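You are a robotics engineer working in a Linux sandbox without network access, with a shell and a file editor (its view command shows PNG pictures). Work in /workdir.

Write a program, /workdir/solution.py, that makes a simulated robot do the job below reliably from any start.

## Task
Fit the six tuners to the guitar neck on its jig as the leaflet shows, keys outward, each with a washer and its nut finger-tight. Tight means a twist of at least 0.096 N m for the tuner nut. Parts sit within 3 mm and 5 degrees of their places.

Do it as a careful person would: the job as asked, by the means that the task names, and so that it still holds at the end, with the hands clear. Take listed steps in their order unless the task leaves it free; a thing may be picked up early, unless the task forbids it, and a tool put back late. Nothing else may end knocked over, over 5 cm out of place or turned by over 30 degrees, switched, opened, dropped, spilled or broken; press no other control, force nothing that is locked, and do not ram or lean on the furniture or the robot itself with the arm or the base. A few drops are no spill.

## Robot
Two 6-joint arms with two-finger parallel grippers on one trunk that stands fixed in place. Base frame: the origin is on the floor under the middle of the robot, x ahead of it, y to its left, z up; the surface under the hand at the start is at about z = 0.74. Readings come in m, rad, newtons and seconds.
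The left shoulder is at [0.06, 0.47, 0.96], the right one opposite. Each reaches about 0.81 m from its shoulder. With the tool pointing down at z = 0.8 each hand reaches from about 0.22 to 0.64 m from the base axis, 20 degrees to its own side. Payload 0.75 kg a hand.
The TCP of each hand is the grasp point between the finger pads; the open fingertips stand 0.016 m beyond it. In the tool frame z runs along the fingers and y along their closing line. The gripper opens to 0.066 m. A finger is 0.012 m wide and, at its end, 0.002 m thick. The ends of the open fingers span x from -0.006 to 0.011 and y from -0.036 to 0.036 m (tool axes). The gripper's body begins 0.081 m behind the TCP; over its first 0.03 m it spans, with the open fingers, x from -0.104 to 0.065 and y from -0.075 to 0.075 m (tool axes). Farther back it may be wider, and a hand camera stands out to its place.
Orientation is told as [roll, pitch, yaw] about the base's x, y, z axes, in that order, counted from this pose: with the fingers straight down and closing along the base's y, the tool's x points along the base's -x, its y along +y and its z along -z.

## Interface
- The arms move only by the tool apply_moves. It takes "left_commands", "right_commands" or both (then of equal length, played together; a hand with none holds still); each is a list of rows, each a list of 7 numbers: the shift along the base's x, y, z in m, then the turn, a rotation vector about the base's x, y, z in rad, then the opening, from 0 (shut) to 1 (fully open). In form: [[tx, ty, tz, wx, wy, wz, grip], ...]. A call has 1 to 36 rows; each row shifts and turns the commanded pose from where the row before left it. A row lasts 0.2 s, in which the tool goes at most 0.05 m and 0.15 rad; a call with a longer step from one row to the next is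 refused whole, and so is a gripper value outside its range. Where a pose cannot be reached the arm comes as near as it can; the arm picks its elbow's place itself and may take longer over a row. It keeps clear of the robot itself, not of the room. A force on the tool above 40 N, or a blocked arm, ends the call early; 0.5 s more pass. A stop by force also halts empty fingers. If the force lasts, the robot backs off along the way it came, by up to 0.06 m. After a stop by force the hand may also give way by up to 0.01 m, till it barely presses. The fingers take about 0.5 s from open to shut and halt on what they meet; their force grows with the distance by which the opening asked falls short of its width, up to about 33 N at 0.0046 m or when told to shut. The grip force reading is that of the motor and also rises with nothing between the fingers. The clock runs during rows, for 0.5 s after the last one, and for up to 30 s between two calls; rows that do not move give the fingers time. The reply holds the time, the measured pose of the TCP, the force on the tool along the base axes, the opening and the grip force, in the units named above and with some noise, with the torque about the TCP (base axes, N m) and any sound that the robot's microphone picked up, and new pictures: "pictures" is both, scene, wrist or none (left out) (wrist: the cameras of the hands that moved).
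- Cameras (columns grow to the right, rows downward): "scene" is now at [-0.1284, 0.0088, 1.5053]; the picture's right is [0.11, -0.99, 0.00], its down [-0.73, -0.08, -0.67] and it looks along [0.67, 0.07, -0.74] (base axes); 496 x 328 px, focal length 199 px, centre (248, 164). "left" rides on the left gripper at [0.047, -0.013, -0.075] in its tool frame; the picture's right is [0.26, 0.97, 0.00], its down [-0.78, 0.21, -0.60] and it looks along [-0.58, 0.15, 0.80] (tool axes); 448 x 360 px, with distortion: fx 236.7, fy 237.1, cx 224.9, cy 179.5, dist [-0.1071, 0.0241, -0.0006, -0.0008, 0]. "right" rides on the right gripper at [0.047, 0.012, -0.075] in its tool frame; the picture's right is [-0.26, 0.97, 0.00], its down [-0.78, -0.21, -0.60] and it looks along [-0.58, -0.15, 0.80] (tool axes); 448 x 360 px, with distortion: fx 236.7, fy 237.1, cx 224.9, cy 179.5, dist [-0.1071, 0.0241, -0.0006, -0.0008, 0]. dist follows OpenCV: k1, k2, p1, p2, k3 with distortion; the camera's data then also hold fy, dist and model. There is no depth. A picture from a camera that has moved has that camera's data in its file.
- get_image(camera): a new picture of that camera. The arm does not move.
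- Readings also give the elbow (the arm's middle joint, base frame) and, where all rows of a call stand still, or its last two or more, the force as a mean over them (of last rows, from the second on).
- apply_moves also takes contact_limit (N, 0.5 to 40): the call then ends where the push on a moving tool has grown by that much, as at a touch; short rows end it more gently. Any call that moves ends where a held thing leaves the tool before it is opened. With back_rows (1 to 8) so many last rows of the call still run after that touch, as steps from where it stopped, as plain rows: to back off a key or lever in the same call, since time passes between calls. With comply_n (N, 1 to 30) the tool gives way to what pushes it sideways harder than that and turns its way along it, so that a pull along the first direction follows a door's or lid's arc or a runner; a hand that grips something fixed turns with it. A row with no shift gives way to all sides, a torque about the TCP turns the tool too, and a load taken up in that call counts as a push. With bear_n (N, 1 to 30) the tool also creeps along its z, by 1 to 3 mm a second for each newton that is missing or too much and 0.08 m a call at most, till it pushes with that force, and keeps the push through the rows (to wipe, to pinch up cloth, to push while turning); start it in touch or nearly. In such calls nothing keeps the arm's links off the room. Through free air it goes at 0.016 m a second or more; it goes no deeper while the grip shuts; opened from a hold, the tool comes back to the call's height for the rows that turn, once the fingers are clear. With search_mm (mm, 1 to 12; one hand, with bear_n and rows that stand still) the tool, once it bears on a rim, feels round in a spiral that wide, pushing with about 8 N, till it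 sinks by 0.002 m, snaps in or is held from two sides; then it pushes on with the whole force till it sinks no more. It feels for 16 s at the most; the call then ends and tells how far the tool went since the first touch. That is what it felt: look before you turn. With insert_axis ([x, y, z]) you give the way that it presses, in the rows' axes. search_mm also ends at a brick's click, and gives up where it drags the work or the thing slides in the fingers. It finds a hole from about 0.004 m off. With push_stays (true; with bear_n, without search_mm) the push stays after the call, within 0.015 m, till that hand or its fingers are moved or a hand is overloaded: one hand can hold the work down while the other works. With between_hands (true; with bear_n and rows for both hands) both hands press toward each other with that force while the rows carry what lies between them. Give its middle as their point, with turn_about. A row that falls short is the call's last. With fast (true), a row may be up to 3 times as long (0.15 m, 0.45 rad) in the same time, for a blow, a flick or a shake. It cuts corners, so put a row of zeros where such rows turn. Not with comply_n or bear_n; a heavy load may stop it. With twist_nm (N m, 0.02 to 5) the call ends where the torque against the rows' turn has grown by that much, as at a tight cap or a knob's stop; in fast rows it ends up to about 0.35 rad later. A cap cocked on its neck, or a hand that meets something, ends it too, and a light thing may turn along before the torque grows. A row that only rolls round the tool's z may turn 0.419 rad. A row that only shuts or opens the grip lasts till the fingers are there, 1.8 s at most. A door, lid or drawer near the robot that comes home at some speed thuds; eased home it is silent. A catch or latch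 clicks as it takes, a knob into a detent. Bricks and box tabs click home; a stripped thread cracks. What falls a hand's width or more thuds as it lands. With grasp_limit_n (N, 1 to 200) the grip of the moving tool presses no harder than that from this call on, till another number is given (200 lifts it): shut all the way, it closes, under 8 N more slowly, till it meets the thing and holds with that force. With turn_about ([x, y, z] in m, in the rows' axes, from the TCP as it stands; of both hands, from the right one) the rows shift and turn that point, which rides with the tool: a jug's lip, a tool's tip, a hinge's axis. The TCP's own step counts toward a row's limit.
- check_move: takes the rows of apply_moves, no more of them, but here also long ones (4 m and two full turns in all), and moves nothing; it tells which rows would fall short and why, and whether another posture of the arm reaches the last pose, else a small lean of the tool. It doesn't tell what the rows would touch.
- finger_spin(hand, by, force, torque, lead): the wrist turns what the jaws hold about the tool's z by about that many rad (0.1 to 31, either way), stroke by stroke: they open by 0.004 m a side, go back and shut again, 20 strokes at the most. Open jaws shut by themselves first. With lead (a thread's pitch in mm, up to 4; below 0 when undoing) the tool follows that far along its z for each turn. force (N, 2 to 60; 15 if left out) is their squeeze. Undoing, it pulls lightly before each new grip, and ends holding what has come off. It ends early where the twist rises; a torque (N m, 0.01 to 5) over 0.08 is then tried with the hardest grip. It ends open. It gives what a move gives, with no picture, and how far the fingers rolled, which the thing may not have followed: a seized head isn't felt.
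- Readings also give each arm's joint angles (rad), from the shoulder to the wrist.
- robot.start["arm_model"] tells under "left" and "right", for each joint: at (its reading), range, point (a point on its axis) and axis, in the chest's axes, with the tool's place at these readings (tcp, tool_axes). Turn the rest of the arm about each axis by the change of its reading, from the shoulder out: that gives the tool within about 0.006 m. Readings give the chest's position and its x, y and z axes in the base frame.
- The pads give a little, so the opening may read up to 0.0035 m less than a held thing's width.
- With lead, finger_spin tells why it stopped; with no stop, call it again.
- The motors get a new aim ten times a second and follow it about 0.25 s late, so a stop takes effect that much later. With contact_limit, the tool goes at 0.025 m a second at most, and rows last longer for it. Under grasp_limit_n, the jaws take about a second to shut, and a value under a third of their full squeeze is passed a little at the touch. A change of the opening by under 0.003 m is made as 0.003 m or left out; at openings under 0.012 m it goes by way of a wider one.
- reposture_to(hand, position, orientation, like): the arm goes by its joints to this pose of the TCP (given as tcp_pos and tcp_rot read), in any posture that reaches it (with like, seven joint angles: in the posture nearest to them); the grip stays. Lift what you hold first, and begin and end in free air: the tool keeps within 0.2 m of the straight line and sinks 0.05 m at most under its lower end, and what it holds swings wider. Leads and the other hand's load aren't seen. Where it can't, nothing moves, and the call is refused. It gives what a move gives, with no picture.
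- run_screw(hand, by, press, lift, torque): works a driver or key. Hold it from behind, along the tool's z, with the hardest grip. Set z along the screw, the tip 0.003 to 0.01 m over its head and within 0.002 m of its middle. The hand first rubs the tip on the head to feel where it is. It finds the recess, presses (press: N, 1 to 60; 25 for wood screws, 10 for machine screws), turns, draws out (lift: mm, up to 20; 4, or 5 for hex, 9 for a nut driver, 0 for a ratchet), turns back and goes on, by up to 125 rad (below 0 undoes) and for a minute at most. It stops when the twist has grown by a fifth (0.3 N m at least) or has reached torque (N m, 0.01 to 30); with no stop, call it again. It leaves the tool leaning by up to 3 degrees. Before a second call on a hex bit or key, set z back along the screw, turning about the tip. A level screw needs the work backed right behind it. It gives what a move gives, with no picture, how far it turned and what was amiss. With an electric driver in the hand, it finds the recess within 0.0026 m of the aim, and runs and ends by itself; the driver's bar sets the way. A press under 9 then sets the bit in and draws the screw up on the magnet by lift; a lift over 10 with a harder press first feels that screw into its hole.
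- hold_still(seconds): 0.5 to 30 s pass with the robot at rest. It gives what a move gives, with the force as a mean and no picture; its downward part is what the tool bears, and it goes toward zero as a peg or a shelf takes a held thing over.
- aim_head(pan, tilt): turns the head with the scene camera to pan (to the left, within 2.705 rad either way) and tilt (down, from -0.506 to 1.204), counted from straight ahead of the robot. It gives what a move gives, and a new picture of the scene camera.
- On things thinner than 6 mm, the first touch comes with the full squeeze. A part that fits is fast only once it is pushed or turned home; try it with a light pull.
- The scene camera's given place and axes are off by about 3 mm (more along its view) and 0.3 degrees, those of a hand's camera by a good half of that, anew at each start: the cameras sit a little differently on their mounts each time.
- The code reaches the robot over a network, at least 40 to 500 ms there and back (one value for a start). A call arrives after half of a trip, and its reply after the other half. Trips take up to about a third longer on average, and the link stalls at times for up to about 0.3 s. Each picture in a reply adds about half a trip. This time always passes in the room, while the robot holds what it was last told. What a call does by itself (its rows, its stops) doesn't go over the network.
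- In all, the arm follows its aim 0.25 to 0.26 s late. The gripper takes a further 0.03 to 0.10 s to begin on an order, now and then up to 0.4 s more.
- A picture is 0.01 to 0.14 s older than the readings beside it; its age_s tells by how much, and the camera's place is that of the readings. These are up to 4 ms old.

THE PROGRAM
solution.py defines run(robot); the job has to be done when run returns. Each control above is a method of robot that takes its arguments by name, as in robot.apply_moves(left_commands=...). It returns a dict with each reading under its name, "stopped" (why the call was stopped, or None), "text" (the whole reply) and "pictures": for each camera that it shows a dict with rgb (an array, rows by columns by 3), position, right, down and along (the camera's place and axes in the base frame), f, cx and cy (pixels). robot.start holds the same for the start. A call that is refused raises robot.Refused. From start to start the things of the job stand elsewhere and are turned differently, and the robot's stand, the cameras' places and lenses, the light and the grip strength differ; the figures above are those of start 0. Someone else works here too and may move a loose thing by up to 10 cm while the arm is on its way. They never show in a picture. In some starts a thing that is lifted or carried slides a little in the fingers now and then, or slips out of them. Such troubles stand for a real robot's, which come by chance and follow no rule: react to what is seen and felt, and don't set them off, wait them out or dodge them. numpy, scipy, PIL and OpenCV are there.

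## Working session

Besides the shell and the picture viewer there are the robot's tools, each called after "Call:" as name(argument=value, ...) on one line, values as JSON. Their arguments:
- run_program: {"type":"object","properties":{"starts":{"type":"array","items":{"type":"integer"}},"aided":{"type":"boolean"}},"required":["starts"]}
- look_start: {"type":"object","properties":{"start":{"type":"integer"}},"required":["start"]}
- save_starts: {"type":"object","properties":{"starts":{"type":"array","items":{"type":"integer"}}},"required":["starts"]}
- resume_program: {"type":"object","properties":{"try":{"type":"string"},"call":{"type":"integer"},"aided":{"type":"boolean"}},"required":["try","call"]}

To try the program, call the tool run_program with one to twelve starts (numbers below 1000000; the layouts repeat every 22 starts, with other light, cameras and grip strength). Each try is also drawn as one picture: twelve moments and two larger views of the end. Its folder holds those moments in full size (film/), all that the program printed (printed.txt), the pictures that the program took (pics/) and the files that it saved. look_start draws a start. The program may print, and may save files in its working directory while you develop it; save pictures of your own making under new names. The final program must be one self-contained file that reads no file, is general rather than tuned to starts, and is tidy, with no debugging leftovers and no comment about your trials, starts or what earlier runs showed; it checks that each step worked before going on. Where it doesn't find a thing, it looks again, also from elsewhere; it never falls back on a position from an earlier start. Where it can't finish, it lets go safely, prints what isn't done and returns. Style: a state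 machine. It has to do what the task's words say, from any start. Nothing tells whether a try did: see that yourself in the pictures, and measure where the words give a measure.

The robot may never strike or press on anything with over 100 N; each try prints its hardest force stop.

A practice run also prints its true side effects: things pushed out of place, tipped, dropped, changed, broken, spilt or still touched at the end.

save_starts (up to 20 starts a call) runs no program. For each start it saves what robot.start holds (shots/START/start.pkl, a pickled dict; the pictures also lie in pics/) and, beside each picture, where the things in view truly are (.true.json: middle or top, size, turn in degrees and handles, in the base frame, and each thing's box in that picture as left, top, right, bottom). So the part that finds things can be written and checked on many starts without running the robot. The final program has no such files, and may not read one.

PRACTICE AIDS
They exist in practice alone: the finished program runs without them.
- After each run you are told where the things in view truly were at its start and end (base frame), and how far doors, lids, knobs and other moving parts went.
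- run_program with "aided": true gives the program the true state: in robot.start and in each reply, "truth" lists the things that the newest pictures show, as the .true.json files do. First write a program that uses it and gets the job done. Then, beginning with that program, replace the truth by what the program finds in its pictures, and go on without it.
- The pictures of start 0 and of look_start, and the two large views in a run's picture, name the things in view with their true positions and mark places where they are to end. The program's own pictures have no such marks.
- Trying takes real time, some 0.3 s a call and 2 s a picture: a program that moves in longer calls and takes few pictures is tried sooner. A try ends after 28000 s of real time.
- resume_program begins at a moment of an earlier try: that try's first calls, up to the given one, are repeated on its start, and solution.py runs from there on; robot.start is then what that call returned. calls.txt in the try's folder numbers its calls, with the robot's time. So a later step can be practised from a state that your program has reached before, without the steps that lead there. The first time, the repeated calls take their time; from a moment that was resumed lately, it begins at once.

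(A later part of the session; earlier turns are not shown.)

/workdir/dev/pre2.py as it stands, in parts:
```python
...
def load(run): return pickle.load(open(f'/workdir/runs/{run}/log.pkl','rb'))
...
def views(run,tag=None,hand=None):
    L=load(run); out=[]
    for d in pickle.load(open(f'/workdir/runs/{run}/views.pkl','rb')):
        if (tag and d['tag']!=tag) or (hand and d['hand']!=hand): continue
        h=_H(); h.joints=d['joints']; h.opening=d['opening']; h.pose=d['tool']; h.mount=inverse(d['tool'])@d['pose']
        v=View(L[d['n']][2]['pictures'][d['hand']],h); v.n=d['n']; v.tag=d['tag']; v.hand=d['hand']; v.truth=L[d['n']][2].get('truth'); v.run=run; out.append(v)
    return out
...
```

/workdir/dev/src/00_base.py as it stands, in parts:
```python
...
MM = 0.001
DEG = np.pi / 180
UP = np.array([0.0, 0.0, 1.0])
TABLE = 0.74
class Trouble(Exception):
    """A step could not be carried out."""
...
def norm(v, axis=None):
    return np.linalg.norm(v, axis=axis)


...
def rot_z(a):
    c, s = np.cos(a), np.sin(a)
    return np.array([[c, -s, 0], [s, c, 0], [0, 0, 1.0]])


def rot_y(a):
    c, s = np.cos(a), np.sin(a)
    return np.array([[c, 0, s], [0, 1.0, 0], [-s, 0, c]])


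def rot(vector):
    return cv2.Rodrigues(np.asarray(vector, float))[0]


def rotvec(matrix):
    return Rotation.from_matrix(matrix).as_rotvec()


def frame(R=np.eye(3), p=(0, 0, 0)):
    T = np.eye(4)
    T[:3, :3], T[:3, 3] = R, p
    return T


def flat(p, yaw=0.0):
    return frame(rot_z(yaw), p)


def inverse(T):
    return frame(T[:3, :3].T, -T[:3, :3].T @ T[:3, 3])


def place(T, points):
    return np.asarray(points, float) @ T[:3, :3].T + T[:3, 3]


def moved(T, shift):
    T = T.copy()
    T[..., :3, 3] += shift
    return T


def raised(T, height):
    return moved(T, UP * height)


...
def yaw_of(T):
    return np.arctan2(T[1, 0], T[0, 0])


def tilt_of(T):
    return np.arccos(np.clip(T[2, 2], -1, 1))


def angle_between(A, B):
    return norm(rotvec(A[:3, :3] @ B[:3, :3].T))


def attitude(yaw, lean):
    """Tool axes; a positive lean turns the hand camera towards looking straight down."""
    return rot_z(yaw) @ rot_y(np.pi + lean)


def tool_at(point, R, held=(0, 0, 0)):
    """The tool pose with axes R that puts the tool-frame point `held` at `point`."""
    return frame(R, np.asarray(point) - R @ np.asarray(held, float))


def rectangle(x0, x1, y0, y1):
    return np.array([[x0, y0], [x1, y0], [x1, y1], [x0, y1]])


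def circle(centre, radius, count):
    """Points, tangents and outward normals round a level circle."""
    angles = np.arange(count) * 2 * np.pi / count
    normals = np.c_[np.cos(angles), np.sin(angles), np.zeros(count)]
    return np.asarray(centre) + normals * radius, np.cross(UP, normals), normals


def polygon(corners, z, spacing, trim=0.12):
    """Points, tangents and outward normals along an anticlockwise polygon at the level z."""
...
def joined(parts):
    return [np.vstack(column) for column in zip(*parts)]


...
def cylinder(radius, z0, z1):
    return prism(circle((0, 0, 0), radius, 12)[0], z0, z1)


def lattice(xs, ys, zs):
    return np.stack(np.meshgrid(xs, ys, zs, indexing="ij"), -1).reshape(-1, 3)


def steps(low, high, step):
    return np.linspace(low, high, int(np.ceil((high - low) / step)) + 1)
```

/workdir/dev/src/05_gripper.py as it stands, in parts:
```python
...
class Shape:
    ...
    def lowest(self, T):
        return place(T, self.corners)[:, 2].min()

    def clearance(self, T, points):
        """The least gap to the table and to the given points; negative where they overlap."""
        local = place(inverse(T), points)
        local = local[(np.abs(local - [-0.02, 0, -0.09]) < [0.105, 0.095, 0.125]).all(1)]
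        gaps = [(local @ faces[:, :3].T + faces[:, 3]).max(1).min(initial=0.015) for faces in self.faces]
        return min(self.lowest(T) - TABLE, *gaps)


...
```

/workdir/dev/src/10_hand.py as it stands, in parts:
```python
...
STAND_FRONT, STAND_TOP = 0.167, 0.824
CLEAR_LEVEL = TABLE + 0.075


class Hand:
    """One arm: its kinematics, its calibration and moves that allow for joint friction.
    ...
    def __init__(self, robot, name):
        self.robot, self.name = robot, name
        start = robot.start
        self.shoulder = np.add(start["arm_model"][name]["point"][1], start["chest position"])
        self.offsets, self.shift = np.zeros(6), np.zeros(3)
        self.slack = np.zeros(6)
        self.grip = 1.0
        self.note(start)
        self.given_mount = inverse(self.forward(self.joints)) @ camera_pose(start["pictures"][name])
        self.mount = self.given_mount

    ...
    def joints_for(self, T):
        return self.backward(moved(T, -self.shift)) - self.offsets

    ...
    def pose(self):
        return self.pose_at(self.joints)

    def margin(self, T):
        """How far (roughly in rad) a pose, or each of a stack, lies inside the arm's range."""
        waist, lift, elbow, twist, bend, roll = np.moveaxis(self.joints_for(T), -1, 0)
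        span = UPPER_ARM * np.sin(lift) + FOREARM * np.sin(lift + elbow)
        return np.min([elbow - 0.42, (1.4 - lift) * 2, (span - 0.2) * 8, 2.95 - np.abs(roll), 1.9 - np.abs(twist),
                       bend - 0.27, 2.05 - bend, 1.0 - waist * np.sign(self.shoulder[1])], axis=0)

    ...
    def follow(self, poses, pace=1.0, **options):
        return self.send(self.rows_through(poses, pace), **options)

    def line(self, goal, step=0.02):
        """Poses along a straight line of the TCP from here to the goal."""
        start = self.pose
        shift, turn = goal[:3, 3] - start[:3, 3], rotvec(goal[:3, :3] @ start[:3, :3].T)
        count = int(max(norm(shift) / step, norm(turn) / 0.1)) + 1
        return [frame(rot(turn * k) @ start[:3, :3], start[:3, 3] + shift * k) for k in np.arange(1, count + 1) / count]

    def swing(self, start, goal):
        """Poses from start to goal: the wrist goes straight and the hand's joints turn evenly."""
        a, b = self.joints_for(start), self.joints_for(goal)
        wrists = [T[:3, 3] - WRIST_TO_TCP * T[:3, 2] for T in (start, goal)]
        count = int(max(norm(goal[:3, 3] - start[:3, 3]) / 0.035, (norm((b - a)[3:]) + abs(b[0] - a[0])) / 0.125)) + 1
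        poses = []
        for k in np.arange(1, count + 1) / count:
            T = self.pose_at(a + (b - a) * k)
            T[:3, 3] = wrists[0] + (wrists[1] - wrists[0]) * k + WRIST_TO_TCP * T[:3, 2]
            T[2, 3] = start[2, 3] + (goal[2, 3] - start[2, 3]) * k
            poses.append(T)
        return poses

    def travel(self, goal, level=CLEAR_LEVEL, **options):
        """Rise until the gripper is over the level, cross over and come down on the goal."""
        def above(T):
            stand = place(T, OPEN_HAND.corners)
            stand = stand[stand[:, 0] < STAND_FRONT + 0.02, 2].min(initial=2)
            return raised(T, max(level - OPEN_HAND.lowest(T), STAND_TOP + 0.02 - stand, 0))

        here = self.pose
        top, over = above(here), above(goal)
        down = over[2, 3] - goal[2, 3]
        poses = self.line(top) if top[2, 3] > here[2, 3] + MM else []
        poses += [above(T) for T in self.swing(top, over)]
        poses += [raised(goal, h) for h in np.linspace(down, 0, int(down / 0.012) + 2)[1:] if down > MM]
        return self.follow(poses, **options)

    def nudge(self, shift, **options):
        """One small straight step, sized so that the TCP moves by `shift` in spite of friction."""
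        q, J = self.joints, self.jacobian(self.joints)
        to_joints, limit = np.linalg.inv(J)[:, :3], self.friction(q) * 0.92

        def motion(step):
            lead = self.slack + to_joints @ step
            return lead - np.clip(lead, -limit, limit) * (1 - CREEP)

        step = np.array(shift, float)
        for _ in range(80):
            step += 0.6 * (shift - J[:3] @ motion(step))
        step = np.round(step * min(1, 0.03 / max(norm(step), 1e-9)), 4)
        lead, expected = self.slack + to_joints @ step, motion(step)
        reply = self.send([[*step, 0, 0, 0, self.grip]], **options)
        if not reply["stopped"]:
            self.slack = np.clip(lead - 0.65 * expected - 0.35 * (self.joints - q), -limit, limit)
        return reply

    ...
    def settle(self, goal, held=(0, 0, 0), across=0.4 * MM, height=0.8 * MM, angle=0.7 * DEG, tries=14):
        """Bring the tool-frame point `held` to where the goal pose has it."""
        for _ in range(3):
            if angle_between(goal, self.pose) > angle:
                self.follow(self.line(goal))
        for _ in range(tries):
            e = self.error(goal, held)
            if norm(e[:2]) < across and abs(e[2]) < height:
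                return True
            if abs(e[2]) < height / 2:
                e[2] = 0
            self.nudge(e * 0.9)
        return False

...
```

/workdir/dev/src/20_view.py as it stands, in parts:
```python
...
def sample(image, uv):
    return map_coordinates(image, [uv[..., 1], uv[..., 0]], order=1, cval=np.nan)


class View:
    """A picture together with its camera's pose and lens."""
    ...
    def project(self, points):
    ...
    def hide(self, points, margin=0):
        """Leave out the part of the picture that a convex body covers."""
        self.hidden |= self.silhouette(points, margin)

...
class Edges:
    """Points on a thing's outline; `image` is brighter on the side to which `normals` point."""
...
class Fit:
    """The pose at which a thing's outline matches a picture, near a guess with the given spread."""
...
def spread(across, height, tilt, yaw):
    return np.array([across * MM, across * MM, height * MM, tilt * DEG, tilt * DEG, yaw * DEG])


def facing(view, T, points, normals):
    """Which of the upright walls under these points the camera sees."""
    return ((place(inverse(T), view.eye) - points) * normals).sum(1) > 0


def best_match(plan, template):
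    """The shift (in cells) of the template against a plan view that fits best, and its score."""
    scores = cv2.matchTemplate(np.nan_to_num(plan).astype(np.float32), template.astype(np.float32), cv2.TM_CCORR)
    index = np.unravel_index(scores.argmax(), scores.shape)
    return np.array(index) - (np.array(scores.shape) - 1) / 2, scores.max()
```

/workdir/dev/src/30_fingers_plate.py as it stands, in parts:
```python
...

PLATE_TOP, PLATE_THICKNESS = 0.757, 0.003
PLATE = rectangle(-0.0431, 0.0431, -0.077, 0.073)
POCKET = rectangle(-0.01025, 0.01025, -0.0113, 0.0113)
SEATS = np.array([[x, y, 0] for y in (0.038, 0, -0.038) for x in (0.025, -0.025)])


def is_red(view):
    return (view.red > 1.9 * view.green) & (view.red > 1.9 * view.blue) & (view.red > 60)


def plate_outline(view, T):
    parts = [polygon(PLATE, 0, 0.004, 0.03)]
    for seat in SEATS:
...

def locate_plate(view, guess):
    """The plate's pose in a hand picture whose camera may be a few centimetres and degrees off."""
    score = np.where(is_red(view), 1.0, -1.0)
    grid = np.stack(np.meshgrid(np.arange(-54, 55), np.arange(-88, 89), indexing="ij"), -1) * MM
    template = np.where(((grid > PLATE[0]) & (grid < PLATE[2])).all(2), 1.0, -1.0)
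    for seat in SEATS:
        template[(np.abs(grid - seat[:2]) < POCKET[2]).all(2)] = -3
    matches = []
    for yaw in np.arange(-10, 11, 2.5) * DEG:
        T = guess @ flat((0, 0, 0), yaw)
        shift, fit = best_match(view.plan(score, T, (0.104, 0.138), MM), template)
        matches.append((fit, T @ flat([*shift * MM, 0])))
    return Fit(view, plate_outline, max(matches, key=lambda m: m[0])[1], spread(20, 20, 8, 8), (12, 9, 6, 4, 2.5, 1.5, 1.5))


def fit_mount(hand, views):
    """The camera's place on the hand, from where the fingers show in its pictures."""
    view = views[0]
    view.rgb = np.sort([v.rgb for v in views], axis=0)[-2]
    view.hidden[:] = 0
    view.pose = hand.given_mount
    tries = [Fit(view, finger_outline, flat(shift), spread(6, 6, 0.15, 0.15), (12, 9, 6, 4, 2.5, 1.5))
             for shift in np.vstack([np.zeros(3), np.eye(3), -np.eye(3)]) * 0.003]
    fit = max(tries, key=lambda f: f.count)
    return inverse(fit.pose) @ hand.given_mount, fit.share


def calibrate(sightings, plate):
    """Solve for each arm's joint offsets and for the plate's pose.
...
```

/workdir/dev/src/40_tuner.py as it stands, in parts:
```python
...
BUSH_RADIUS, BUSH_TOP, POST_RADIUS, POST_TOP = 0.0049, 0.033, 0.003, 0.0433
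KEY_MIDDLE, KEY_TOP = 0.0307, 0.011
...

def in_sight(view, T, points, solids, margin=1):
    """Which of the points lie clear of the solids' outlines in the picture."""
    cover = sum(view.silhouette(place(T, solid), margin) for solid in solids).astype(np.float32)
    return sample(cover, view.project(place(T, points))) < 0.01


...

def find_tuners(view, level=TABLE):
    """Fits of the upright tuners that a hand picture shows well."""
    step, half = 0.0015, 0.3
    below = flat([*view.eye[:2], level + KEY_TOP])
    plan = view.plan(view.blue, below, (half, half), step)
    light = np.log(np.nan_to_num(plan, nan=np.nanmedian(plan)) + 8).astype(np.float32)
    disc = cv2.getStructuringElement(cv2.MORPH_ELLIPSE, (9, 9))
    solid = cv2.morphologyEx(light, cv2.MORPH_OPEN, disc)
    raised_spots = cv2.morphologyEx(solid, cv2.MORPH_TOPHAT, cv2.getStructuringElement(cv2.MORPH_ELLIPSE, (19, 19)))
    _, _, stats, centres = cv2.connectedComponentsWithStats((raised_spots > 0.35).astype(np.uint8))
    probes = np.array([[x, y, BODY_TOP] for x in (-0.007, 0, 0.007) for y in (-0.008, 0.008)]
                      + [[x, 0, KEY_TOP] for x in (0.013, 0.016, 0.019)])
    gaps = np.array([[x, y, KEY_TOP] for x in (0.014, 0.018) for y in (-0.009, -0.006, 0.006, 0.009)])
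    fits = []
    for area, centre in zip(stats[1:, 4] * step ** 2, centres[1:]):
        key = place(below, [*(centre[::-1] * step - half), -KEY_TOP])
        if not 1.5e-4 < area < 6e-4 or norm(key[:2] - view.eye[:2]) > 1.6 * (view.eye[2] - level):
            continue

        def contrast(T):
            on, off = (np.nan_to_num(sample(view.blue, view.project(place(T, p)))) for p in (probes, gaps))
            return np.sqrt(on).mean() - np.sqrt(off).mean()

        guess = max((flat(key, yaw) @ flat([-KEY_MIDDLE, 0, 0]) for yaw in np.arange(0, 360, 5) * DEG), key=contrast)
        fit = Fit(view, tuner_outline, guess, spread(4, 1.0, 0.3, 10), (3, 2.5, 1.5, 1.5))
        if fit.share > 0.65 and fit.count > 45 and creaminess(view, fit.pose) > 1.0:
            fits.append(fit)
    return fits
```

View /workdir/v/t.png

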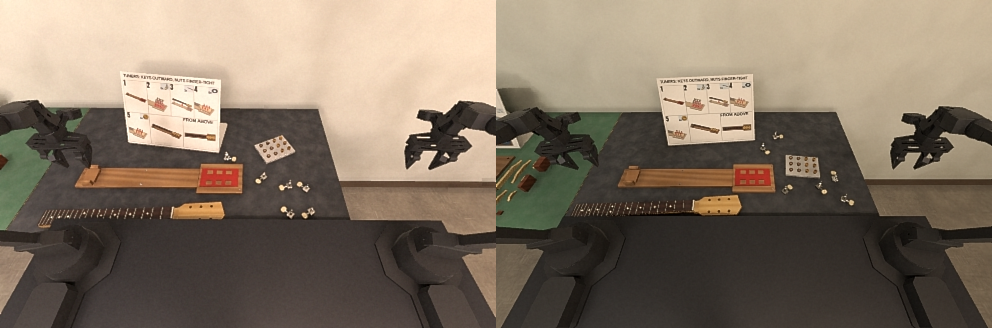

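```bash
cd /workdir/dev; python3 - <<'EOF'
v=open('src/20_view.py').read()
a=v.index('def best_match(')
v=v[:a]+'''class Pattern:
    """What a level thing looks like from above: polygons that are bright (+), dark (-) or either (0)."""

    def __init__(self, step, *layers):
        self.step = step
        cells = np.ceil(np.abs(np.vstack([corners[:, :2] for corners, _ in layers])).max(0) / step).astype(int)
        self.half, values = cells * step, np.zeros(2 * cells + 1, np.float32)
        for corners, value in layers:
            cv2.fillPoly(values, [np.round((corners[:, :2] / step + cells)[:, ::-1] * 8).astype(np.int32)], value, shift=3)
        self.values = np.where(values > 0, values / values[values > 0].sum(), values / -values[values < 0].sum())

    def search(self, view, image, guess, reach, yaws):
        """The best pose within reach of the guess, and the image's contrast between bright and dark there."""
        matches = []
        for yaw in yaws:
            T = guess @ flat((0, 0, 0), yaw * DEG)
            plan = np.ma.masked_invalid(view.plan(image, T, self.half + reach, self.step))
            plan = plan.filled(plan.mean() if plan.count() else 0).astype(np.float32)
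            scores = cv2.matchTemplate(plan, self.values, cv2.TM_CCORR)
            shift = np.unravel_index(scores.argmax(), scores.shape) - (np.array(scores.shape) - 1) / 2
            matches.append((T @ flat([*shift * self.step, 0]), float(scores.max())))
        return max(matches, key=lambda match: match[1])


def grown(corners, margin):
    return corners + np.sign(corners - corners.mean(0)) * margin


def disc(centre, radius):
    return circle((*centre[:2], 0), radius, 16)[0]


def level(T, z):
    """The pose set upright at the height z."""
    return flat([*T[:2, 3], z], yaw_of(T))


'''
open('src/20_view.py','w').write(v)
f=open('src/30_fingers_plate.py').read()
a=f.index('def locate_plate('); b=f.index('def fit_mount(')
f=f[:a]+'''def locate_plate(view, guess):
    """The plate's pose in a hand picture whose camera may be a few centimetres and degrees off."""
    rough, _ = PLATE_PATTERN.search(view, is_red(view) * 1.0, guess, 0.05, np.arange(-10, 11, 2.5))
    return Fit(view, plate_outline, rough, spread(20, 20, 8, 8), (12, 9, 6, 4, 2.5, 1.5, 1.5))


def find_leaflet(scene, plate):
    """The middle of the leaflet's lower edge, with x pointing to its back."""
    return LEAFLET_PATTERN.search(scene, scene.blue, level(moved(plate, [0.17, 0.2, 0]), TABLE), np.array([0.11, 0.2]),
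                                  np.arange(-25, 26, 2))


'''+f[b:]
f=f.replace('''for x in (0.025, -0.025)])
''','''for x in (0.025, -0.025)])
JIG_POINTS = np.vstack([lattice(steps(-0.07, 0.07, 0.007), steps(-0.09, 0.085, 0.007), [-0.004]),
                        lattice(steps(-0.043, 0.043, 0.005), steps(-0.077, 0.073, 0.005), [0]),
                        lattice(steps(-0.048, 0.048, 0.008), steps(0.085, 0.56, 0.008), [-0.004]),
                        lattice(steps(-0.048, 0.048, 0.008), steps(0.48, 0.54, 0.008), [0.01, 0.03])])
PLATE_PATTERN = Pattern(MM, (grown(PLATE, 0.011), -1), (PLATE, 1), *[(POCKET + seat[:2], -3) for seat in SEATS])
LEAFLET_PATTERN = Pattern(4 * MM, (rectangle(-0.02, 0.02, -0.28, 0.28), -1), (rectangle(0, 0.02, -0.225, 0.225), 0),
                          (rectangle(0, 0.02, -0.205, 0.205), 1))
''')
f=f.replace("PLATE_TOP, PLATE_THICKNESS = 0.757, 0.003","PLATE_TOP, POCKET_DEPTH = 0.757, 0.004")
open('src/30_fingers_plate.py','w').write(f)
s=open('src/10_hand.py').read()
a=s.index("    def travel("); b=s.index("        here = self.pose\n        top, over")
s=s[:a]+'''    def keep_off(self, T, height):
        """The pose lifted over the height and over the robot's stand, and drawn back from the leaflet."""
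        T = raised(T, max(height - OPEN_HAND.lowest(T), 0))
        if self.leaflet is not None:
            x, y, z = place(inverse(self.leaflet) @ T, OPEN_HAND.corners).T
            depth = (x - LEAFLET_SLOPE * z + 0.02)[(np.abs(y) < LEAFLET_SIZE[0] + 0.03) & (z < LEAFLET_SIZE[1] + 0.03)]
            T = moved(T, -self.leaflet[:3, 0] * depth.max(initial=0))
        x, _, z = place(T, OPEN_HAND.corners).T
        return raised(T, (STAND_TOP + 0.02 - z[x < STAND_FRONT + 0.02]).max(initial=0))

    def travel(self, goal, height=CLEAR_LEVEL, **options):
        """Rise until the gripper is over the height, cross over and come down on the goal."""
        here = self.pose
        top, over = self.keep_off(here, height), self.keep_off(goal, height)
        poses = between(here, top) + [self.keep_off(T, height) for T in self.swing(top, over)] + between(over, goal, 0.012)
        return self.follow(poses, **options)

'''+s[s.index("    def nudge("):]
a=s.index("    def line("); b=s.index("    def swing(")
s=s[:a]+'''    def go(self, goal, step=0.02, **options):
        """Go to the goal in a straight line."""
        return self.follow(between(self.pose, goal, step) or [goal], **options)

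'''+s[b:]
s=s.replace("self.follow(self.line(goal))","self.go(goal)")
s=s.replace("CLEAR_LEVEL = TABLE + 0.075\n","LEAFLET_SIZE, LEAFLET_SLOPE = (0.21, 0.265), 0.45\nCLEAR_LEVEL = TABLE + 0.075\n")
s=s.replace("        self.grip = 1.0\n","        self.grip = 1.0\n        self.leaflet = None\n")
open('src/10_hand.py','w').write(s)
s=open('src/00_base.py').read()
s=s.replace('''def attitude(''','''def between(start, goal, step=0.02):
    """Poses along the straight line from start to goal, the start left out."""
    shift, turn = goal[:3, 3] - start[:3, 3], rotvec(goal[:3, :3] @ start[:3, :3].T)
    count = int(max(norm(shift) / step, norm(turn) / 0.1) + 0.99)
    return [frame(rot(turn * k) @ start[:3, :3], start[:3, 3] + shift * k) for k in np.arange(1, count + 1) / max(count, 1)]


def attitude(''')
open('src/00_base.py','w').write(s)
t=open('src/40_tuner.py').read()
t=t.replace('''def in_sight(''','''TUNER_BASE_POINTS = np.vstack([lattice(steps(-0.01, 0.01, 0.004), steps(-0.011, 0.011, 0.004), [0.012]),
                               lattice(steps(0.022, 0.039, 0.004), steps(-0.0105, 0.0105, 0.004), [KEY_TOP])])
TUNER_POINTS = np.vstack([TUNER_BASE_POINTS, cylinder(BUSH_RADIUS, 0.018, 0.024), cylinder(BUSH_RADIUS, 0.028, BUSH_TOP),
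                          cylinder(POST_RADIUS, 0.038, POST_TOP)])


def in_sight(''').replace("\n\n\nTUNER_BASE_POINTS","\nTUNER_BASE_POINTS").replace("def find_tuners(view, level=TABLE)","def find_tuners(view)").replace("level + KEY_TOP","TABLE + KEY_TOP").replace("view.eye[2] - level","view.eye[2] - TABLE")
t=t.replace("disc = cv2","round_spot = cv2").replace("cv2.MORPH_OPEN, disc)","cv2.MORPH_OPEN, round_spot)")
open('src/40_tuner.py','w').write(t)
EOF
cat > src/45_neck.py <<'EOF'
# ---------------------------------------------------------------- the neck
# Its frame stands on the headstock's face, amid the six holes, with the heel along +y.

HEAD_THICKNESS, HOLE_RADIUS, FRETBOARD_TOP = 0.015, 0.00522, 0.012
HEAD = np.array([[-0.012, -0.086], [0.041, -0.072], [0.039, 0.06], [0.024, 0.077], [-0.024, 0.077], [-0.039, 0.06],
                 [-0.041, -0.066]])
HEAD_POINTS = lattice(steps(-0.041, 0.041, 0.004), steps(-0.082, 0.09, 0.004), [0])
NECK_POINTS = np.vstack([HEAD_POINTS, lattice(steps(-0.027, 0.027, 0.006), steps(0.094, 0.548, 0.006), [FRETBOARD_TOP + 0.002])])
HEAD_PATTERN = Pattern(3 * MM, (rectangle(-0.056, 0.056, -0.1, 0.14), -1), (rectangle(-0.024, 0.024, 0.07, 0.1), 1), (HEAD, 1))
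HOLES_PATTERN = Pattern(MM, *[(disc(seat, radius), value) for radius, value in ((0.009, 1), (0.005, -1)) for seat in SEATS])


def holes_outline(view, T):
    return [Edges(view.red, *joined([circle(seat, HOLE_RADIUS, 20) for seat in SEATS]), 25)]


def locate_neck(view, guess, reach=0.03, turn=21):
    rough, _ = HOLES_PATTERN.search(view, view.red, guess, reach, np.arange(-turn, turn + 1, 3))
    return Fit(view, holes_outline, rough, spread(5, 5, 3, 4), (8, 6, 4, 2.5, 1.5, 1.5))


EOF
cat > src/50_board.py <<'EOF'
# ---------------------------------------------------------------- the peg board, washers and nuts
# A washer's or nut's frame stands in the middle of its top face; a nut has flats towards +x and -x.

BOARD, BOARD_TOP, PEG_TOP = rectangle(-0.0725, 0.0725, -0.055, 0.055), TABLE + 0.012, 0.008
WASHER_RADIUS, WASHER_THICKNESS = 0.009, 0.0016
NUT_WIDTH, NUT_THICKNESS, BORE_RADIUS = 0.014, 0.0062, 0.005
HEXAGON = circle((0, 0, 0), NUT_WIDTH / np.sqrt(3), 6)[0][:, :2] @ rot_z(np.pi / 2)[:2, :2].T
WASHER_PEGS = lattice([-0.051, -0.017], [-0.034, 0, 0.034], [PEG_TOP + WASHER_THICKNESS])
NUT_PEGS = lattice([0.017, 0.051], [-0.034, 0, 0.034], [PEG_TOP + NUT_THICKNESS])
BOARD_POINTS = lattice(steps(-0.0725, 0.0725, 0.005), steps(-0.055, 0.055, 0.005), [0])
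BOARD_PATTERN = Pattern(3 * MM, (grown(BOARD, 0.015), -1), (BOARD, 1))


def board_outline(view, T):
    points, tangents, normals = polygon(BOARD, 0, 0.005, 0.06)
    wall = facing(view, T, points, normals)
    return [Edges(view.blue, points[k], tangents[k], -normals[k], 20, weight) for k, weight in ((~wall, 1.0), (wall, 0.2))]


def locate_board(view, guess, reach=0.03):
    """The board's pose, with +x towards the end that has more brass on it."""
    rough, _ = BOARD_PATTERN.search(view, view.blue, guess, reach, np.arange(-24, 25, 3))
    fit = Fit(view, board_outline, rough, spread(4, 1.5, 0.3, 3), (8, 6, 4, 2.5, 1.5))
    ring = np.vstack([circle(peg, 0.0061, 12)[0] for peg in NUT_PEGS])
    ends = [fit.pose, fit.pose @ flat((0, 0, 0), np.pi)]
    fit.pose = max(ends, key=lambda T: np.nansum(sample(view.green - view.blue, view.project(place(T, ring)))))
    return fit


EOF
cat > src/60_room.py <<'EOF'
# ---------------------------------------------------------------- what stands where

STAND_POINTS = np.vstack([lattice([STAND_FRONT + 0.008], steps(-0.7, 0.7, 0.008), steps(0.77, STAND_TOP + 0.008, 0.012)),
                          lattice([0.08, 0.11, 0.14], steps(-0.7, 0.7, 0.02), [STAND_TOP + 0.008])])
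LEAFLET_POINTS = np.array([[LEAFLET_SLOPE * z - 0.008, y, z] for y in steps(-LEAFLET_SIZE[0] - 0.008, LEAFLET_SIZE[0] + 0.008, 0.012)
                           for z in steps(0, LEAFLET_SIZE[1] + 0.008, 0.012)])


class Room:
    """The last seen poses of the things on the table."""

    def __init__(self):
        self.plate = self.leaflet = self.neck = self.board = None
        self.loose_tuners = []
        self.seated = []

    def seat(self, index):
        """The pose of a tuner in its pocket, key outward."""
        return self.plate @ flat(SEATS[index] - UP * POCKET_DEPTH, 0 if SEATS[index, 0] > 0 else np.pi)

    def obstacles(self, apart_from=None):
        """Points on everything that the gripper must not touch, leaving out the part at the given pose."""
        things = [(np.eye(4), STAND_POINTS), (self.plate, JIG_POINTS), (self.leaflet, LEAFLET_POINTS),
                  (self.neck, NECK_POINTS), (self.board, BOARD_POINTS)]
        parts = [(T, TUNER_POINTS) for T in self.loose_tuners + [self.seat(k) for k in self.seated]]
        if self.board is not None:
            parts += [(self.board @ flat([*peg[:2], 0]), cylinder(WASHER_RADIUS, PEG_TOP, PEG_TOP + NUT_THICKNESS))
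                      for peg in (*WASHER_PEGS, *NUT_PEGS)]
        things += [(T, points) for T, points in parts if apart_from is None or apart(T, apart_from) > 0.008]
        return np.vstack([place(T, points) for T, points in things if T is not None])


def apart(A, B):
    return norm(A[:2, 3] - B[:2, 3])


EOF
cat > src/70_job.py <<'EOF'
# ---------------------------------------------------------------- the job

SURVEY_SPOTS = [(0.3, -0.36), (0.31, -0.13), (0.5, -0.42), (0.5, -0.22), (0.66, -0.25), (0.61, -0.03), (0.42, 0.05), (0.58, 0.15)]


class Job:
    """A state machine: each state is a method that does one step, checks it and returns the next state."""

    def __init__(self, robot):
        self.robot = robot
        self.left, self.right = self.hands = [Hand(robot, name) for name in ("left", "right")]
        self.room = Room()

    # ------------------------------------------------------------ looking

    def park(self, hand):
        spot = frame(attitude(0, 0), hand.shoulder + [0.24, 0.05 * np.sign(hand.shoulder[1]), 0])
        if norm(hand.pose[:3, 3] - spot[:3, 3]) > 0.03:
            hand.travel(spot, 0.87)

    def take(self, hand):
        """Have the table to this hand alone."""
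        self.park(self.left if hand is self.right else self.right)
        return hand

    def overview(self, pan=0.0):
        for hand in self.hands:
            self.park(hand)
        return View(self.robot.aim_head(pan=pan, tilt=0.9)["pictures"]["scene"])

    def viewpoints(self, hand, target, distance):
        """Free poses from which the hand's camera looks at the target, with a cost for each."""
        eye = hand.mount[:3, 3] + hand.mount[:3, 2] * distance
        poses = np.array([tool_at(target, attitude(yaw * DEG, lean * DEG), eye)
                          for yaw in range(0, 360, 12) for lean in (37, 25, 12, 0, -12)])
        obstacles = self.room.obstacles()
        poses = poses[hand.margin(poses) > 0.1]
        poses = [T for T in poses if OPEN_HAND.clearance(T, obstacles) > 0.012]
        return [(tilt_of(T @ hand.mount @ frame(rot_y(np.pi))) + 0.08 * abs(hand.joints_for(T)[5] - hand.joints[5])
                 + 0.3 * (hand is self.left), hand, T) for T in poses]

    def look_at(self, target, distance, hands=None):
        """A hand picture of the target, from as nearly above as an arm can get."""
        for further in (1, 1.3, 1.7):
            choices = [c for hand in hands or self.hands for c in self.viewpoints(hand, target, distance * further)]
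            if choices:
                _, hand, T = min(choices, key=lambda choice: choice[0])
                self.take(hand).grip = 1.0
                hand.travel(T)
                return hand.look()
        raise Trouble("no camera gets a view of the place")

    # ------------------------------------------------------------ getting ready

    def find_things(self):
        room = self.room
        for pan in (0.0, 0.2, -0.2):
            scene = self.overview(pan)
            room.plate, plate = PLATE_PATTERN.search(scene, is_red(scene) * 1.0, flat([0.48, 0, PLATE_TOP]),
                                                     np.array([0.2, 0.3]), (-5, 0, 5))
            room.leaflet, leaflet = find_leaflet(scene, room.plate)
            scene.hide(place(room.plate, JIG_POINTS))
            room.neck, neck = HEAD_PATTERN.search(scene, scene.red - scene.blue, flat([0.33, 0, TABLE + HEAD_THICKNESS]),
                                                  np.array([0.2, 0.3]), range(-20, 21, 5))
            room.board, board = BOARD_PATTERN.search(scene, scene.blue, flat([0.5, -0.2, BOARD_TOP]), 0.3, range(0, 180, 6))
            print("scores", plate, leaflet, neck, board)
            if plate > 0.3 and min(leaflet, neck, board) > 20:
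                for hand in self.hands:
                    hand.leaflet = room.leaflet
                return self.calibrate_arms
        raise Trouble("the jig, the neck or the peg board was not found")

    def calibrate_arms(self):
        sightings, obstacles = {}, self.room.obstacles()
        for hand in self.hands:
            self.take(hand)
            poses = [tool_at(self.room.plate[:3, 3], attitude(yaw * DEG, lean * DEG), [-0.05, 0, 0.085])
                     for yaw in range(0, 360, 15) for lean in (0, 15, 30, 42)]
            poses = [raised(T, max(0, 0.835 - T[2, 3])) for T in poses]
            poses = [T for T in poses if hand.margin(T) > 0.1 and OPEN_HAND.clearance(T, obstacles) > 0.014]
            chosen = [max(poses, key=lambda T: hand.joints_for(T)[5])]
            while len(chosen) < 6:
                chosen.append(max(poses, key=lambda T: min(angle_between(T, S) + 3 * norm(T[:3, 2] - S[:3, 2]) for S in chosen)))
            views, sightings[hand] = [], []
            for T in sorted(chosen, key=lambda T: hand.joints_for(T)[5]):
                hand.travel(T)
                views.append(hand.look())
                fit = locate_plate(views[-1], self.room.plate)
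                if fit.share > 0.5:
                    sightings[hand].append((hand.joints, inverse(views[-1].pose) @ fit.pose))
            hand.mount, share = fit_mount(hand, views)
            print(hand.name, len(sightings[hand]), "fingers", share)
        self.room.plate, misfit = calibrate(sightings, self.room.plate)
        print("plate", self.room.plate[:3, 3] * 1e3, yaw_of(self.room.plate) / DEG, misfit)
        return self.survey

    def note_tuners(self, view):
        """Add the loose tuners that the picture shows to the list, or put their poses right."""
        room = self.room
        for fit in find_tuners(view):
            T = level(fit.pose, TABLE)
            if min(apart(T, room.seat(k)) for k in range(6)) > 0.03:
                room.loose_tuners = [S for S in room.loose_tuners if apart(S, T) > 0.018] + [T]

    def survey(self):
        room = self.room
        view = self.look_at(room.board[:3, 3], 0.22)
        fit = locate_board(view, room.board)
        room.board = level(fit.pose, BOARD_TOP)
        print("board", fit.share, fit.pose[:3, 3] * 1e3, yaw_of(fit.pose) / DEG)
        self.note_tuners(view)
        view = self.look_at(room.neck[:3, 3], 0.19)
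        fit = locate_neck(view, room.neck)
        room.neck = level(fit.pose, TABLE + HEAD_THICKNESS)
        print("neck", fit.share, fit.pose[:3, 3] * 1e3, yaw_of(fit.pose) / DEG)
        self.note_tuners(view)
        for spot in SURVEY_SPOTS:
            self.note_tuners(self.look_at(np.array([*spot, TABLE]), 0.22))
            print(spot, len(room.loose_tuners))
        print([(*(T[:2, 3] * 1e3).round(), round(yaw_of(T) / DEG)) for T in room.loose_tuners])
        return None


EOF
cat > devtail.py <<'EOF'


# ---- development only
import pickle, time, sys, os, traceback
np.set_printoptions(suppress=True, linewidth=200, precision=2, legacy='1.25')
class Logged:
    def __init__(s, robot, base=0):
        s.r = robot; s.start = robot.start; s.Refused = robot.Refused; s.log = [('start', {}, robot.start)]; s.last=robot.start; s.base=base
    @property
    def n(s): return s.base+len(s.log)-1
    def __getattr__(s, n):
        if n.startswith('__'): raise AttributeError(n)
        def f(**k):
            o = getattr(s.r, n)(**k); s.log.append((n, k, o))
            if 'time' in o: s.last=o
            if o.get('stopped'): print('   [%d] %s stopped: %s' % (s.n, n, o['stopped'][:130]))
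            extra=[l[:170] for l in o.get('text','').split('\n') if any(w in l for w in ('sound','heard','click','thud','crack','left the','out of reach'))]
            if extra: print('   [%d]' % s.n, extra)
            return o
        return f
    def save(s, n='log.pkl'): pickle.dump(s.log, open(n, 'wb'))
VIEWS=[]
_look=Hand.look
def look(self):
    v=_look(self); v.n=len(self.robot.log)-1
    VIEWS.append(dict(n=v.n,hand=self.name,pose=v.pose,tool=v.tool,joints=v.joints,opening=v.opening,tag=TAG[0])); return v
Hand.look=look
TAG=[None]
class _P(pickle.Pickler):
    def persistent_id(s,o):
        if isinstance(o,Logged): return 'robot'
class _U(pickle.Unpickler):
    def persistent_load(s,i): return s.robot
    def find_class(s,m,n):
        return globals()[n] if n in globals() and isinstance(globals()[n],type) and globals()[n].__module__==Job.__module__ else super().find_class(m,n)
def plain(o):
    if isinstance(o,Logged): return ('@robot',)
    if isinstance(o,Hand): return ('@hand',o.name)
    if type(o) in (list,tuple): return type(o)(plain(x) for x in o)
    if type(o) is dict: return {k:plain(x) for k,x in o.items()}
    if type(o).__module__==Job.__module__: return ('@obj',type(o).__name__,plain(vars(o)))
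    return o
def unplain(o,job):
    if type(o) is tuple and o and isinstance(o[0],str):
        if o[0]=='@robot': return job.robot
        if o[0]=='@hand': return job.H[o[1]]
        if o[0]=='@obj': x=globals()[o[1]].__new__(globals()[o[1]]); vars(x).update(unplain(o[2],job)); return x
    if type(o) in (list,tuple): return type(o)(unplain(x,job) for x in o)
    if type(o) is dict: return {k:unplain(x,job) for k,x in o.items()}
    return o
def checkpoint(job,name):
    os.makedirs('ck',exist_ok=True)
    hands={h.name:plain({k:v for k,v in vars(h).items() if k!='reply'}) for h in job.hands}
    pickle.dump((name,hands,plain({k:v for k,v in vars(job).items() if k!='H'})),open('ck/%d.pkl'%job.robot.n,'wb'))
def restore(robot,blob):
    name,hands,state=pickle.loads(blob); job=Job.__new__(Job); job.robot=robot; job.H={h:Hand.__new__(Hand) for h in hands}
    for h in hands: vars(job.H[h]).update(unplain(hands[h],job))
    vars(job).update(unplain(state,job)); return job,name
RESUME=None
STOP_AT=None
def truths(robot,name):
    for e in robot.log[::-1]:
        if e[2].get('truth'): return [t for t in e[2]['truth'] if t['name']==name]
    return []
def dev(f):
    def run(robot):
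        robot=Logged(robot,RESUME[0] if RESUME else 0)
        out=sys.stdout; sys.stdout=open('out.txt','w',buffering=1)
        try:
            if RESUME: job,name=restore(robot,RESUME[1])
            else: job,name=Job(robot),'find_things'
            f(job,name)
        except Exception:
            traceback.print_exc(file=sys.stdout)
        finally: robot.save(); pickle.dump(VIEWS,open('views.pkl','wb'))
    return run
def drive(job,name,until=None):
    state=getattr(job,name)
    while state and state.__name__!=until:
        TAG[0]=state.__name__; checkpoint(job,state.__name__); print('== %s [%d]'%(state.__name__,job.robot.n)); state=state()
    if state: checkpoint(job,state.__name__); print('== %s [%d] (held)'%(state.__name__,job.robot.n))
EOF
cat > main.py <<'EOF'
@dev
def run(job,name):
    drive(job,name)
EOF
cat > b.sh <<'EOF'
#!/bin/bash
# ./b.sh [-r run call] files...
cd /workdir/dev; R=""
if [ "$1" = "-r" ]; then R=$(python3 -c "
import base64;print('import base64\nRESUME=(%d,base64.b64decode(%r))'%($3,base64.b64encode(open('/workdir/runs/$2/ck/$3.pkl','rb').read()).decode()))"); shift 3; fi
(cat src/*.py devtail.py; echo "$R"; cat "$@") > ../solution.py; python3 -m py_compile ../solution.py
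EOF
cat > p.sh <<'EOF'
#!/bin/bash
# ./p.sh [nbytes] [prefix]
cd /workdir/runs; p=${2:-$(ls -d [0-9]* | tail -1 | cut -d_ -f1)}; for d in ${p}_*; do echo "#### $d"; head -c ${1:-6000} $d/out.txt; done
EOF
./b.sh main.py
cat > d8.py <<'EOF'
from pre2 import *
ims=[]
for s in range(20):
    st=pickle.load(open(f'/workdir/shots/{s}/start.pkl','rb')); scene=View(st['pictures']['scene'])
    P,a=PLATE_PATTERN.search(scene, is_red(scene) * 1.0, flat([0.48, 0, PLATE_TOP]),np.array([0.2, 0.3]), (-5, 0, 5))
    Lf,b=find_leaflet(scene,P); scene.hide(place(P, JIG_POINTS))
    N,c=HEAD_PATTERN.search(scene, scene.red - scene.blue, flat([0.33, 0, TABLE + HEAD_THICKNESS]),np.array([0.2, 0.3]), range(-20, 21, 5))
    B,d=BOARD_PATTERN.search(scene, scene.blue, flat([0.5, -0.2, BOARD_TOP]), 0.3, range(0, 180, 6))
    print(s,*[f'{T[0,3]*1e3:.0f} {T[1,3]*1e3:.0f} {yaw_of(T)/DEG:.0f} ({q:.1f}) |' for T,q in ((P,a),(Lf,b),(N,c),(B,d))])
EOF
time python3 d8.py
```

```text
0 551 -81 0 (0.7) | 819 74 -3 (64.3) | 393 -63 0 (81.5) | 828 -55 78 (64.5) |
1 494 -30 0 (0.7) | 634 77 17 (83.1) | 335 -76 -5 (99.2) | 688 -38 96 (68.0) |
2 452 117 0 (0.7) | 573 214 11 (126.8) | 285 93 0 (92.9) | 615 84 96 (77.8) |
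3 501 -35 0 (0.7) | 629 69 9 (45.6) | 347 17 5 (88.2) | 800 -47 90 (52.0) |
4 440 -79 0 (0.8) | 598 80 5 (57.7) | 265 -51 5 (96.6) | 755 -37 84 (63.8) |
5 448 -85 0 (0.7) | 745 86 21 (49.5) | 282 -32 -5 (87.2) | 809 -42 84 (66.4) |
6 393 120 0 (0.7) | 523 314 15 (128.7) | 243 156 0 (71.5) | 589 168 114 (72.1) |
7 389 -32 0 (0.7) | 604 156 5 (84.2) | 258 99 5 (82.4) | 627 115 96 (66.1) |
8 436 72 0 (0.7) | 550 269 3 (113.7) | 269 99 -5 (75.1) | 580 115 102 (63.7) |
9 442 -84 0 (0.7) | 779 -38 19 (41.3) | 295 -24 -5 (81.0) | 703 -118 96 (65.8) |
10 391 117 0 (0.7) | 571 352 -9 (134.3) | 246 171 0 (78.5) | 548 -116 114 (58.6) |
11 394 -32 0 (0.7) | 582 278 5 (49.2) | 242 -131 5 (38.4) | 785 -20 0 (68.9) |
12 437 22 0 (0.7) | 678 90 3 (36.3) | 261 54 0 (79.8) | 704 39 96 (83.7) |
13 547 19 0 (0.7) | 744 57 11 (89.0) | 384 45 0 (88.2) | 772 85 96 (71.2) |
14 443 69 0 (0.7) | 553 266 7 (98.9) | 270 174 -5 (74.7) | 715 131 102 (57.5) |
15 488 65 0 (0.8) | 674 272 -3 (98.8) | 318 154 -10 (73.8) | 696 119 96 (79.1) |
16 493 -35 0 (0.6) | 684 38 -7 (79.6) | 327 3 -5 (77.8) | 704 -7 78 (58.1) |
17 391 26 0 (0.7) | 611 125 -1 (58.8) | 252 84 0 (64.9) | 640 136 102 (58.7) |
18 395 -33 0 (0.8) | 502 123 7 (118.7) | 261 -108 0 (84.7) | 656 91 12 (74.9) |
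19 445 19 0 (0.7) | 585 181 3 (92.1) | 297 69 0 (77.4) | 764 10 0 (86.1) |
real	0m15.219s
user	0m13.153s
sys	0m1.024s
```

```bash
cd /workdir/dev; python3 - <<'EOF'
v=open('src/20_view.py').read()
v=v.replace('''"""The best pose within reach of the guess, and the image's contrast between bright and dark there."""''','''"""The best pose within reach of the guess, and how well it matches (up to 1)."""''')
v=v.replace('''            scores = cv2.matchTemplate(plan, self.values, cv2.TM_CCORR)
''','''            contrast, mean, power = (cv2.matchTemplate(values, weights / 2, cv2.TM_CCORR) for values, weights in
                                     ((plan, self.values), (plan, np.abs(self.values)), (plan ** 2, np.abs(self.values))))
            scores = contrast / np.sqrt(np.maximum(power - mean ** 2, 0) + 150)
''')
open('src/20_view.py','w').write(v)
for n in ('src/30_fingers_plate.py','src/70_job.py','d8.py'):
    s=open(n).read().replace("is_red(view) * 1.0","is_red(view) * 100.0").replace("is_red(scene) * 1.0","is_red(scene) * 100.0").replace("{q:.1f}","{q:.2f}").replace("plate > 0.3 and min(leaflet, neck, board) > 20","min(plate, leaflet, neck, board) > 0.3"); open(n,'w').write(s)
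s=open('src/50_board.py').read().replace("(BOARD, 1))","(BOARD, 1),\n                        *[(disc(peg, 0.011), 0) for peg in (*WASHER_PEGS, *NUT_PEGS)])"); open('src/50_board.py','w').write(s)
EOF
python3 d8.py; ./b.sh main.py
```

```text
0 551 -81 0 (0.78) | 816 22 -3 (0.44) | 393 -63 0 (0.89) | 626 -320 90 (0.66) |
1 494 -30 0 (0.79) | 634 77 17 (0.77) | 335 -76 -5 (0.91) | 566 -230 90 (0.70) |
2 452 117 0 (0.78) | 572 218 11 (0.94) | 285 93 0 (0.91) | 530 -83 90 (0.75) |
3 501 -35 0 (0.78) | 629 69 9 (0.59) | 347 17 5 (0.90) | 642 -278 60 (0.68) |
4 440 -79 0 (0.82) | 596 80 3 (0.55) | 265 -51 5 (0.91) | 584 -260 90 (0.71) |
5 448 -85 0 (0.78) | 666 106 -1 (0.45) | 282 -32 -5 (0.90) | 517 -280 78 (0.72) |
6 393 120 0 (0.81) | 523 299 17 (0.93) | 243 156 0 (0.75) | 491 -125 90 (0.76) |
7 389 -32 0 (0.78) | 604 156 5 (0.77) | 258 99 5 (0.89) | 452 -252 84 (0.78) |
8 436 71 0 (0.82) | 550 268 3 (0.94) | 269 99 -5 (0.90) | 479 -128 78 (0.77) |
9 442 -84 0 (0.77) | 659 40 5 (0.39) | 295 -24 -5 (0.90) | 566 -337 78 (0.75) |
10 391 117 0 (0.78) | 571 352 -9 (0.94) | 246 171 0 (0.78) | 551 -115 114 (0.68) |
11 394 -32 0 (0.81) | 585 246 5 (0.57) | 242 -131 5 (0.54) | 464 -251 90 (0.75) |
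12 437 22 0 (0.78) | 674 64 11 (0.39) | 261 54 0 (0.91) | 564 -198 84 (0.73) |
13 547 19 0 (0.75) | 745 45 13 (0.83) | 384 45 0 (0.90) | 564 -186 72 (0.73) |
14 443 69 0 (0.75) | 553 266 7 (0.93) | 270 174 -5 (0.90) | 479 -143 84 (0.75) |
15 488 65 0 (0.84) | 674 264 -3 (0.69) | 318 154 -10 (0.88) | 557 -152 90 (0.77) |
16 493 -35 0 (0.71) | 684 38 -7 (0.70) | 327 3 -5 (0.90) | 605 -284 78 (0.71) |
17 391 26 0 (0.80) | 611 125 -1 (0.69) | 252 84 0 (0.82) | 506 -180 72 (0.68) |
18 395 -33 0 (0.82) | 499 115 7 (0.94) | 261 -108 0 (0.88) | 467 -239 90 (0.77) |
19 445 19 0 (0.78) | 581 181 3 (0.77) | 297 72 0 (0.90) | 506 -198 84 (0.68) |
```

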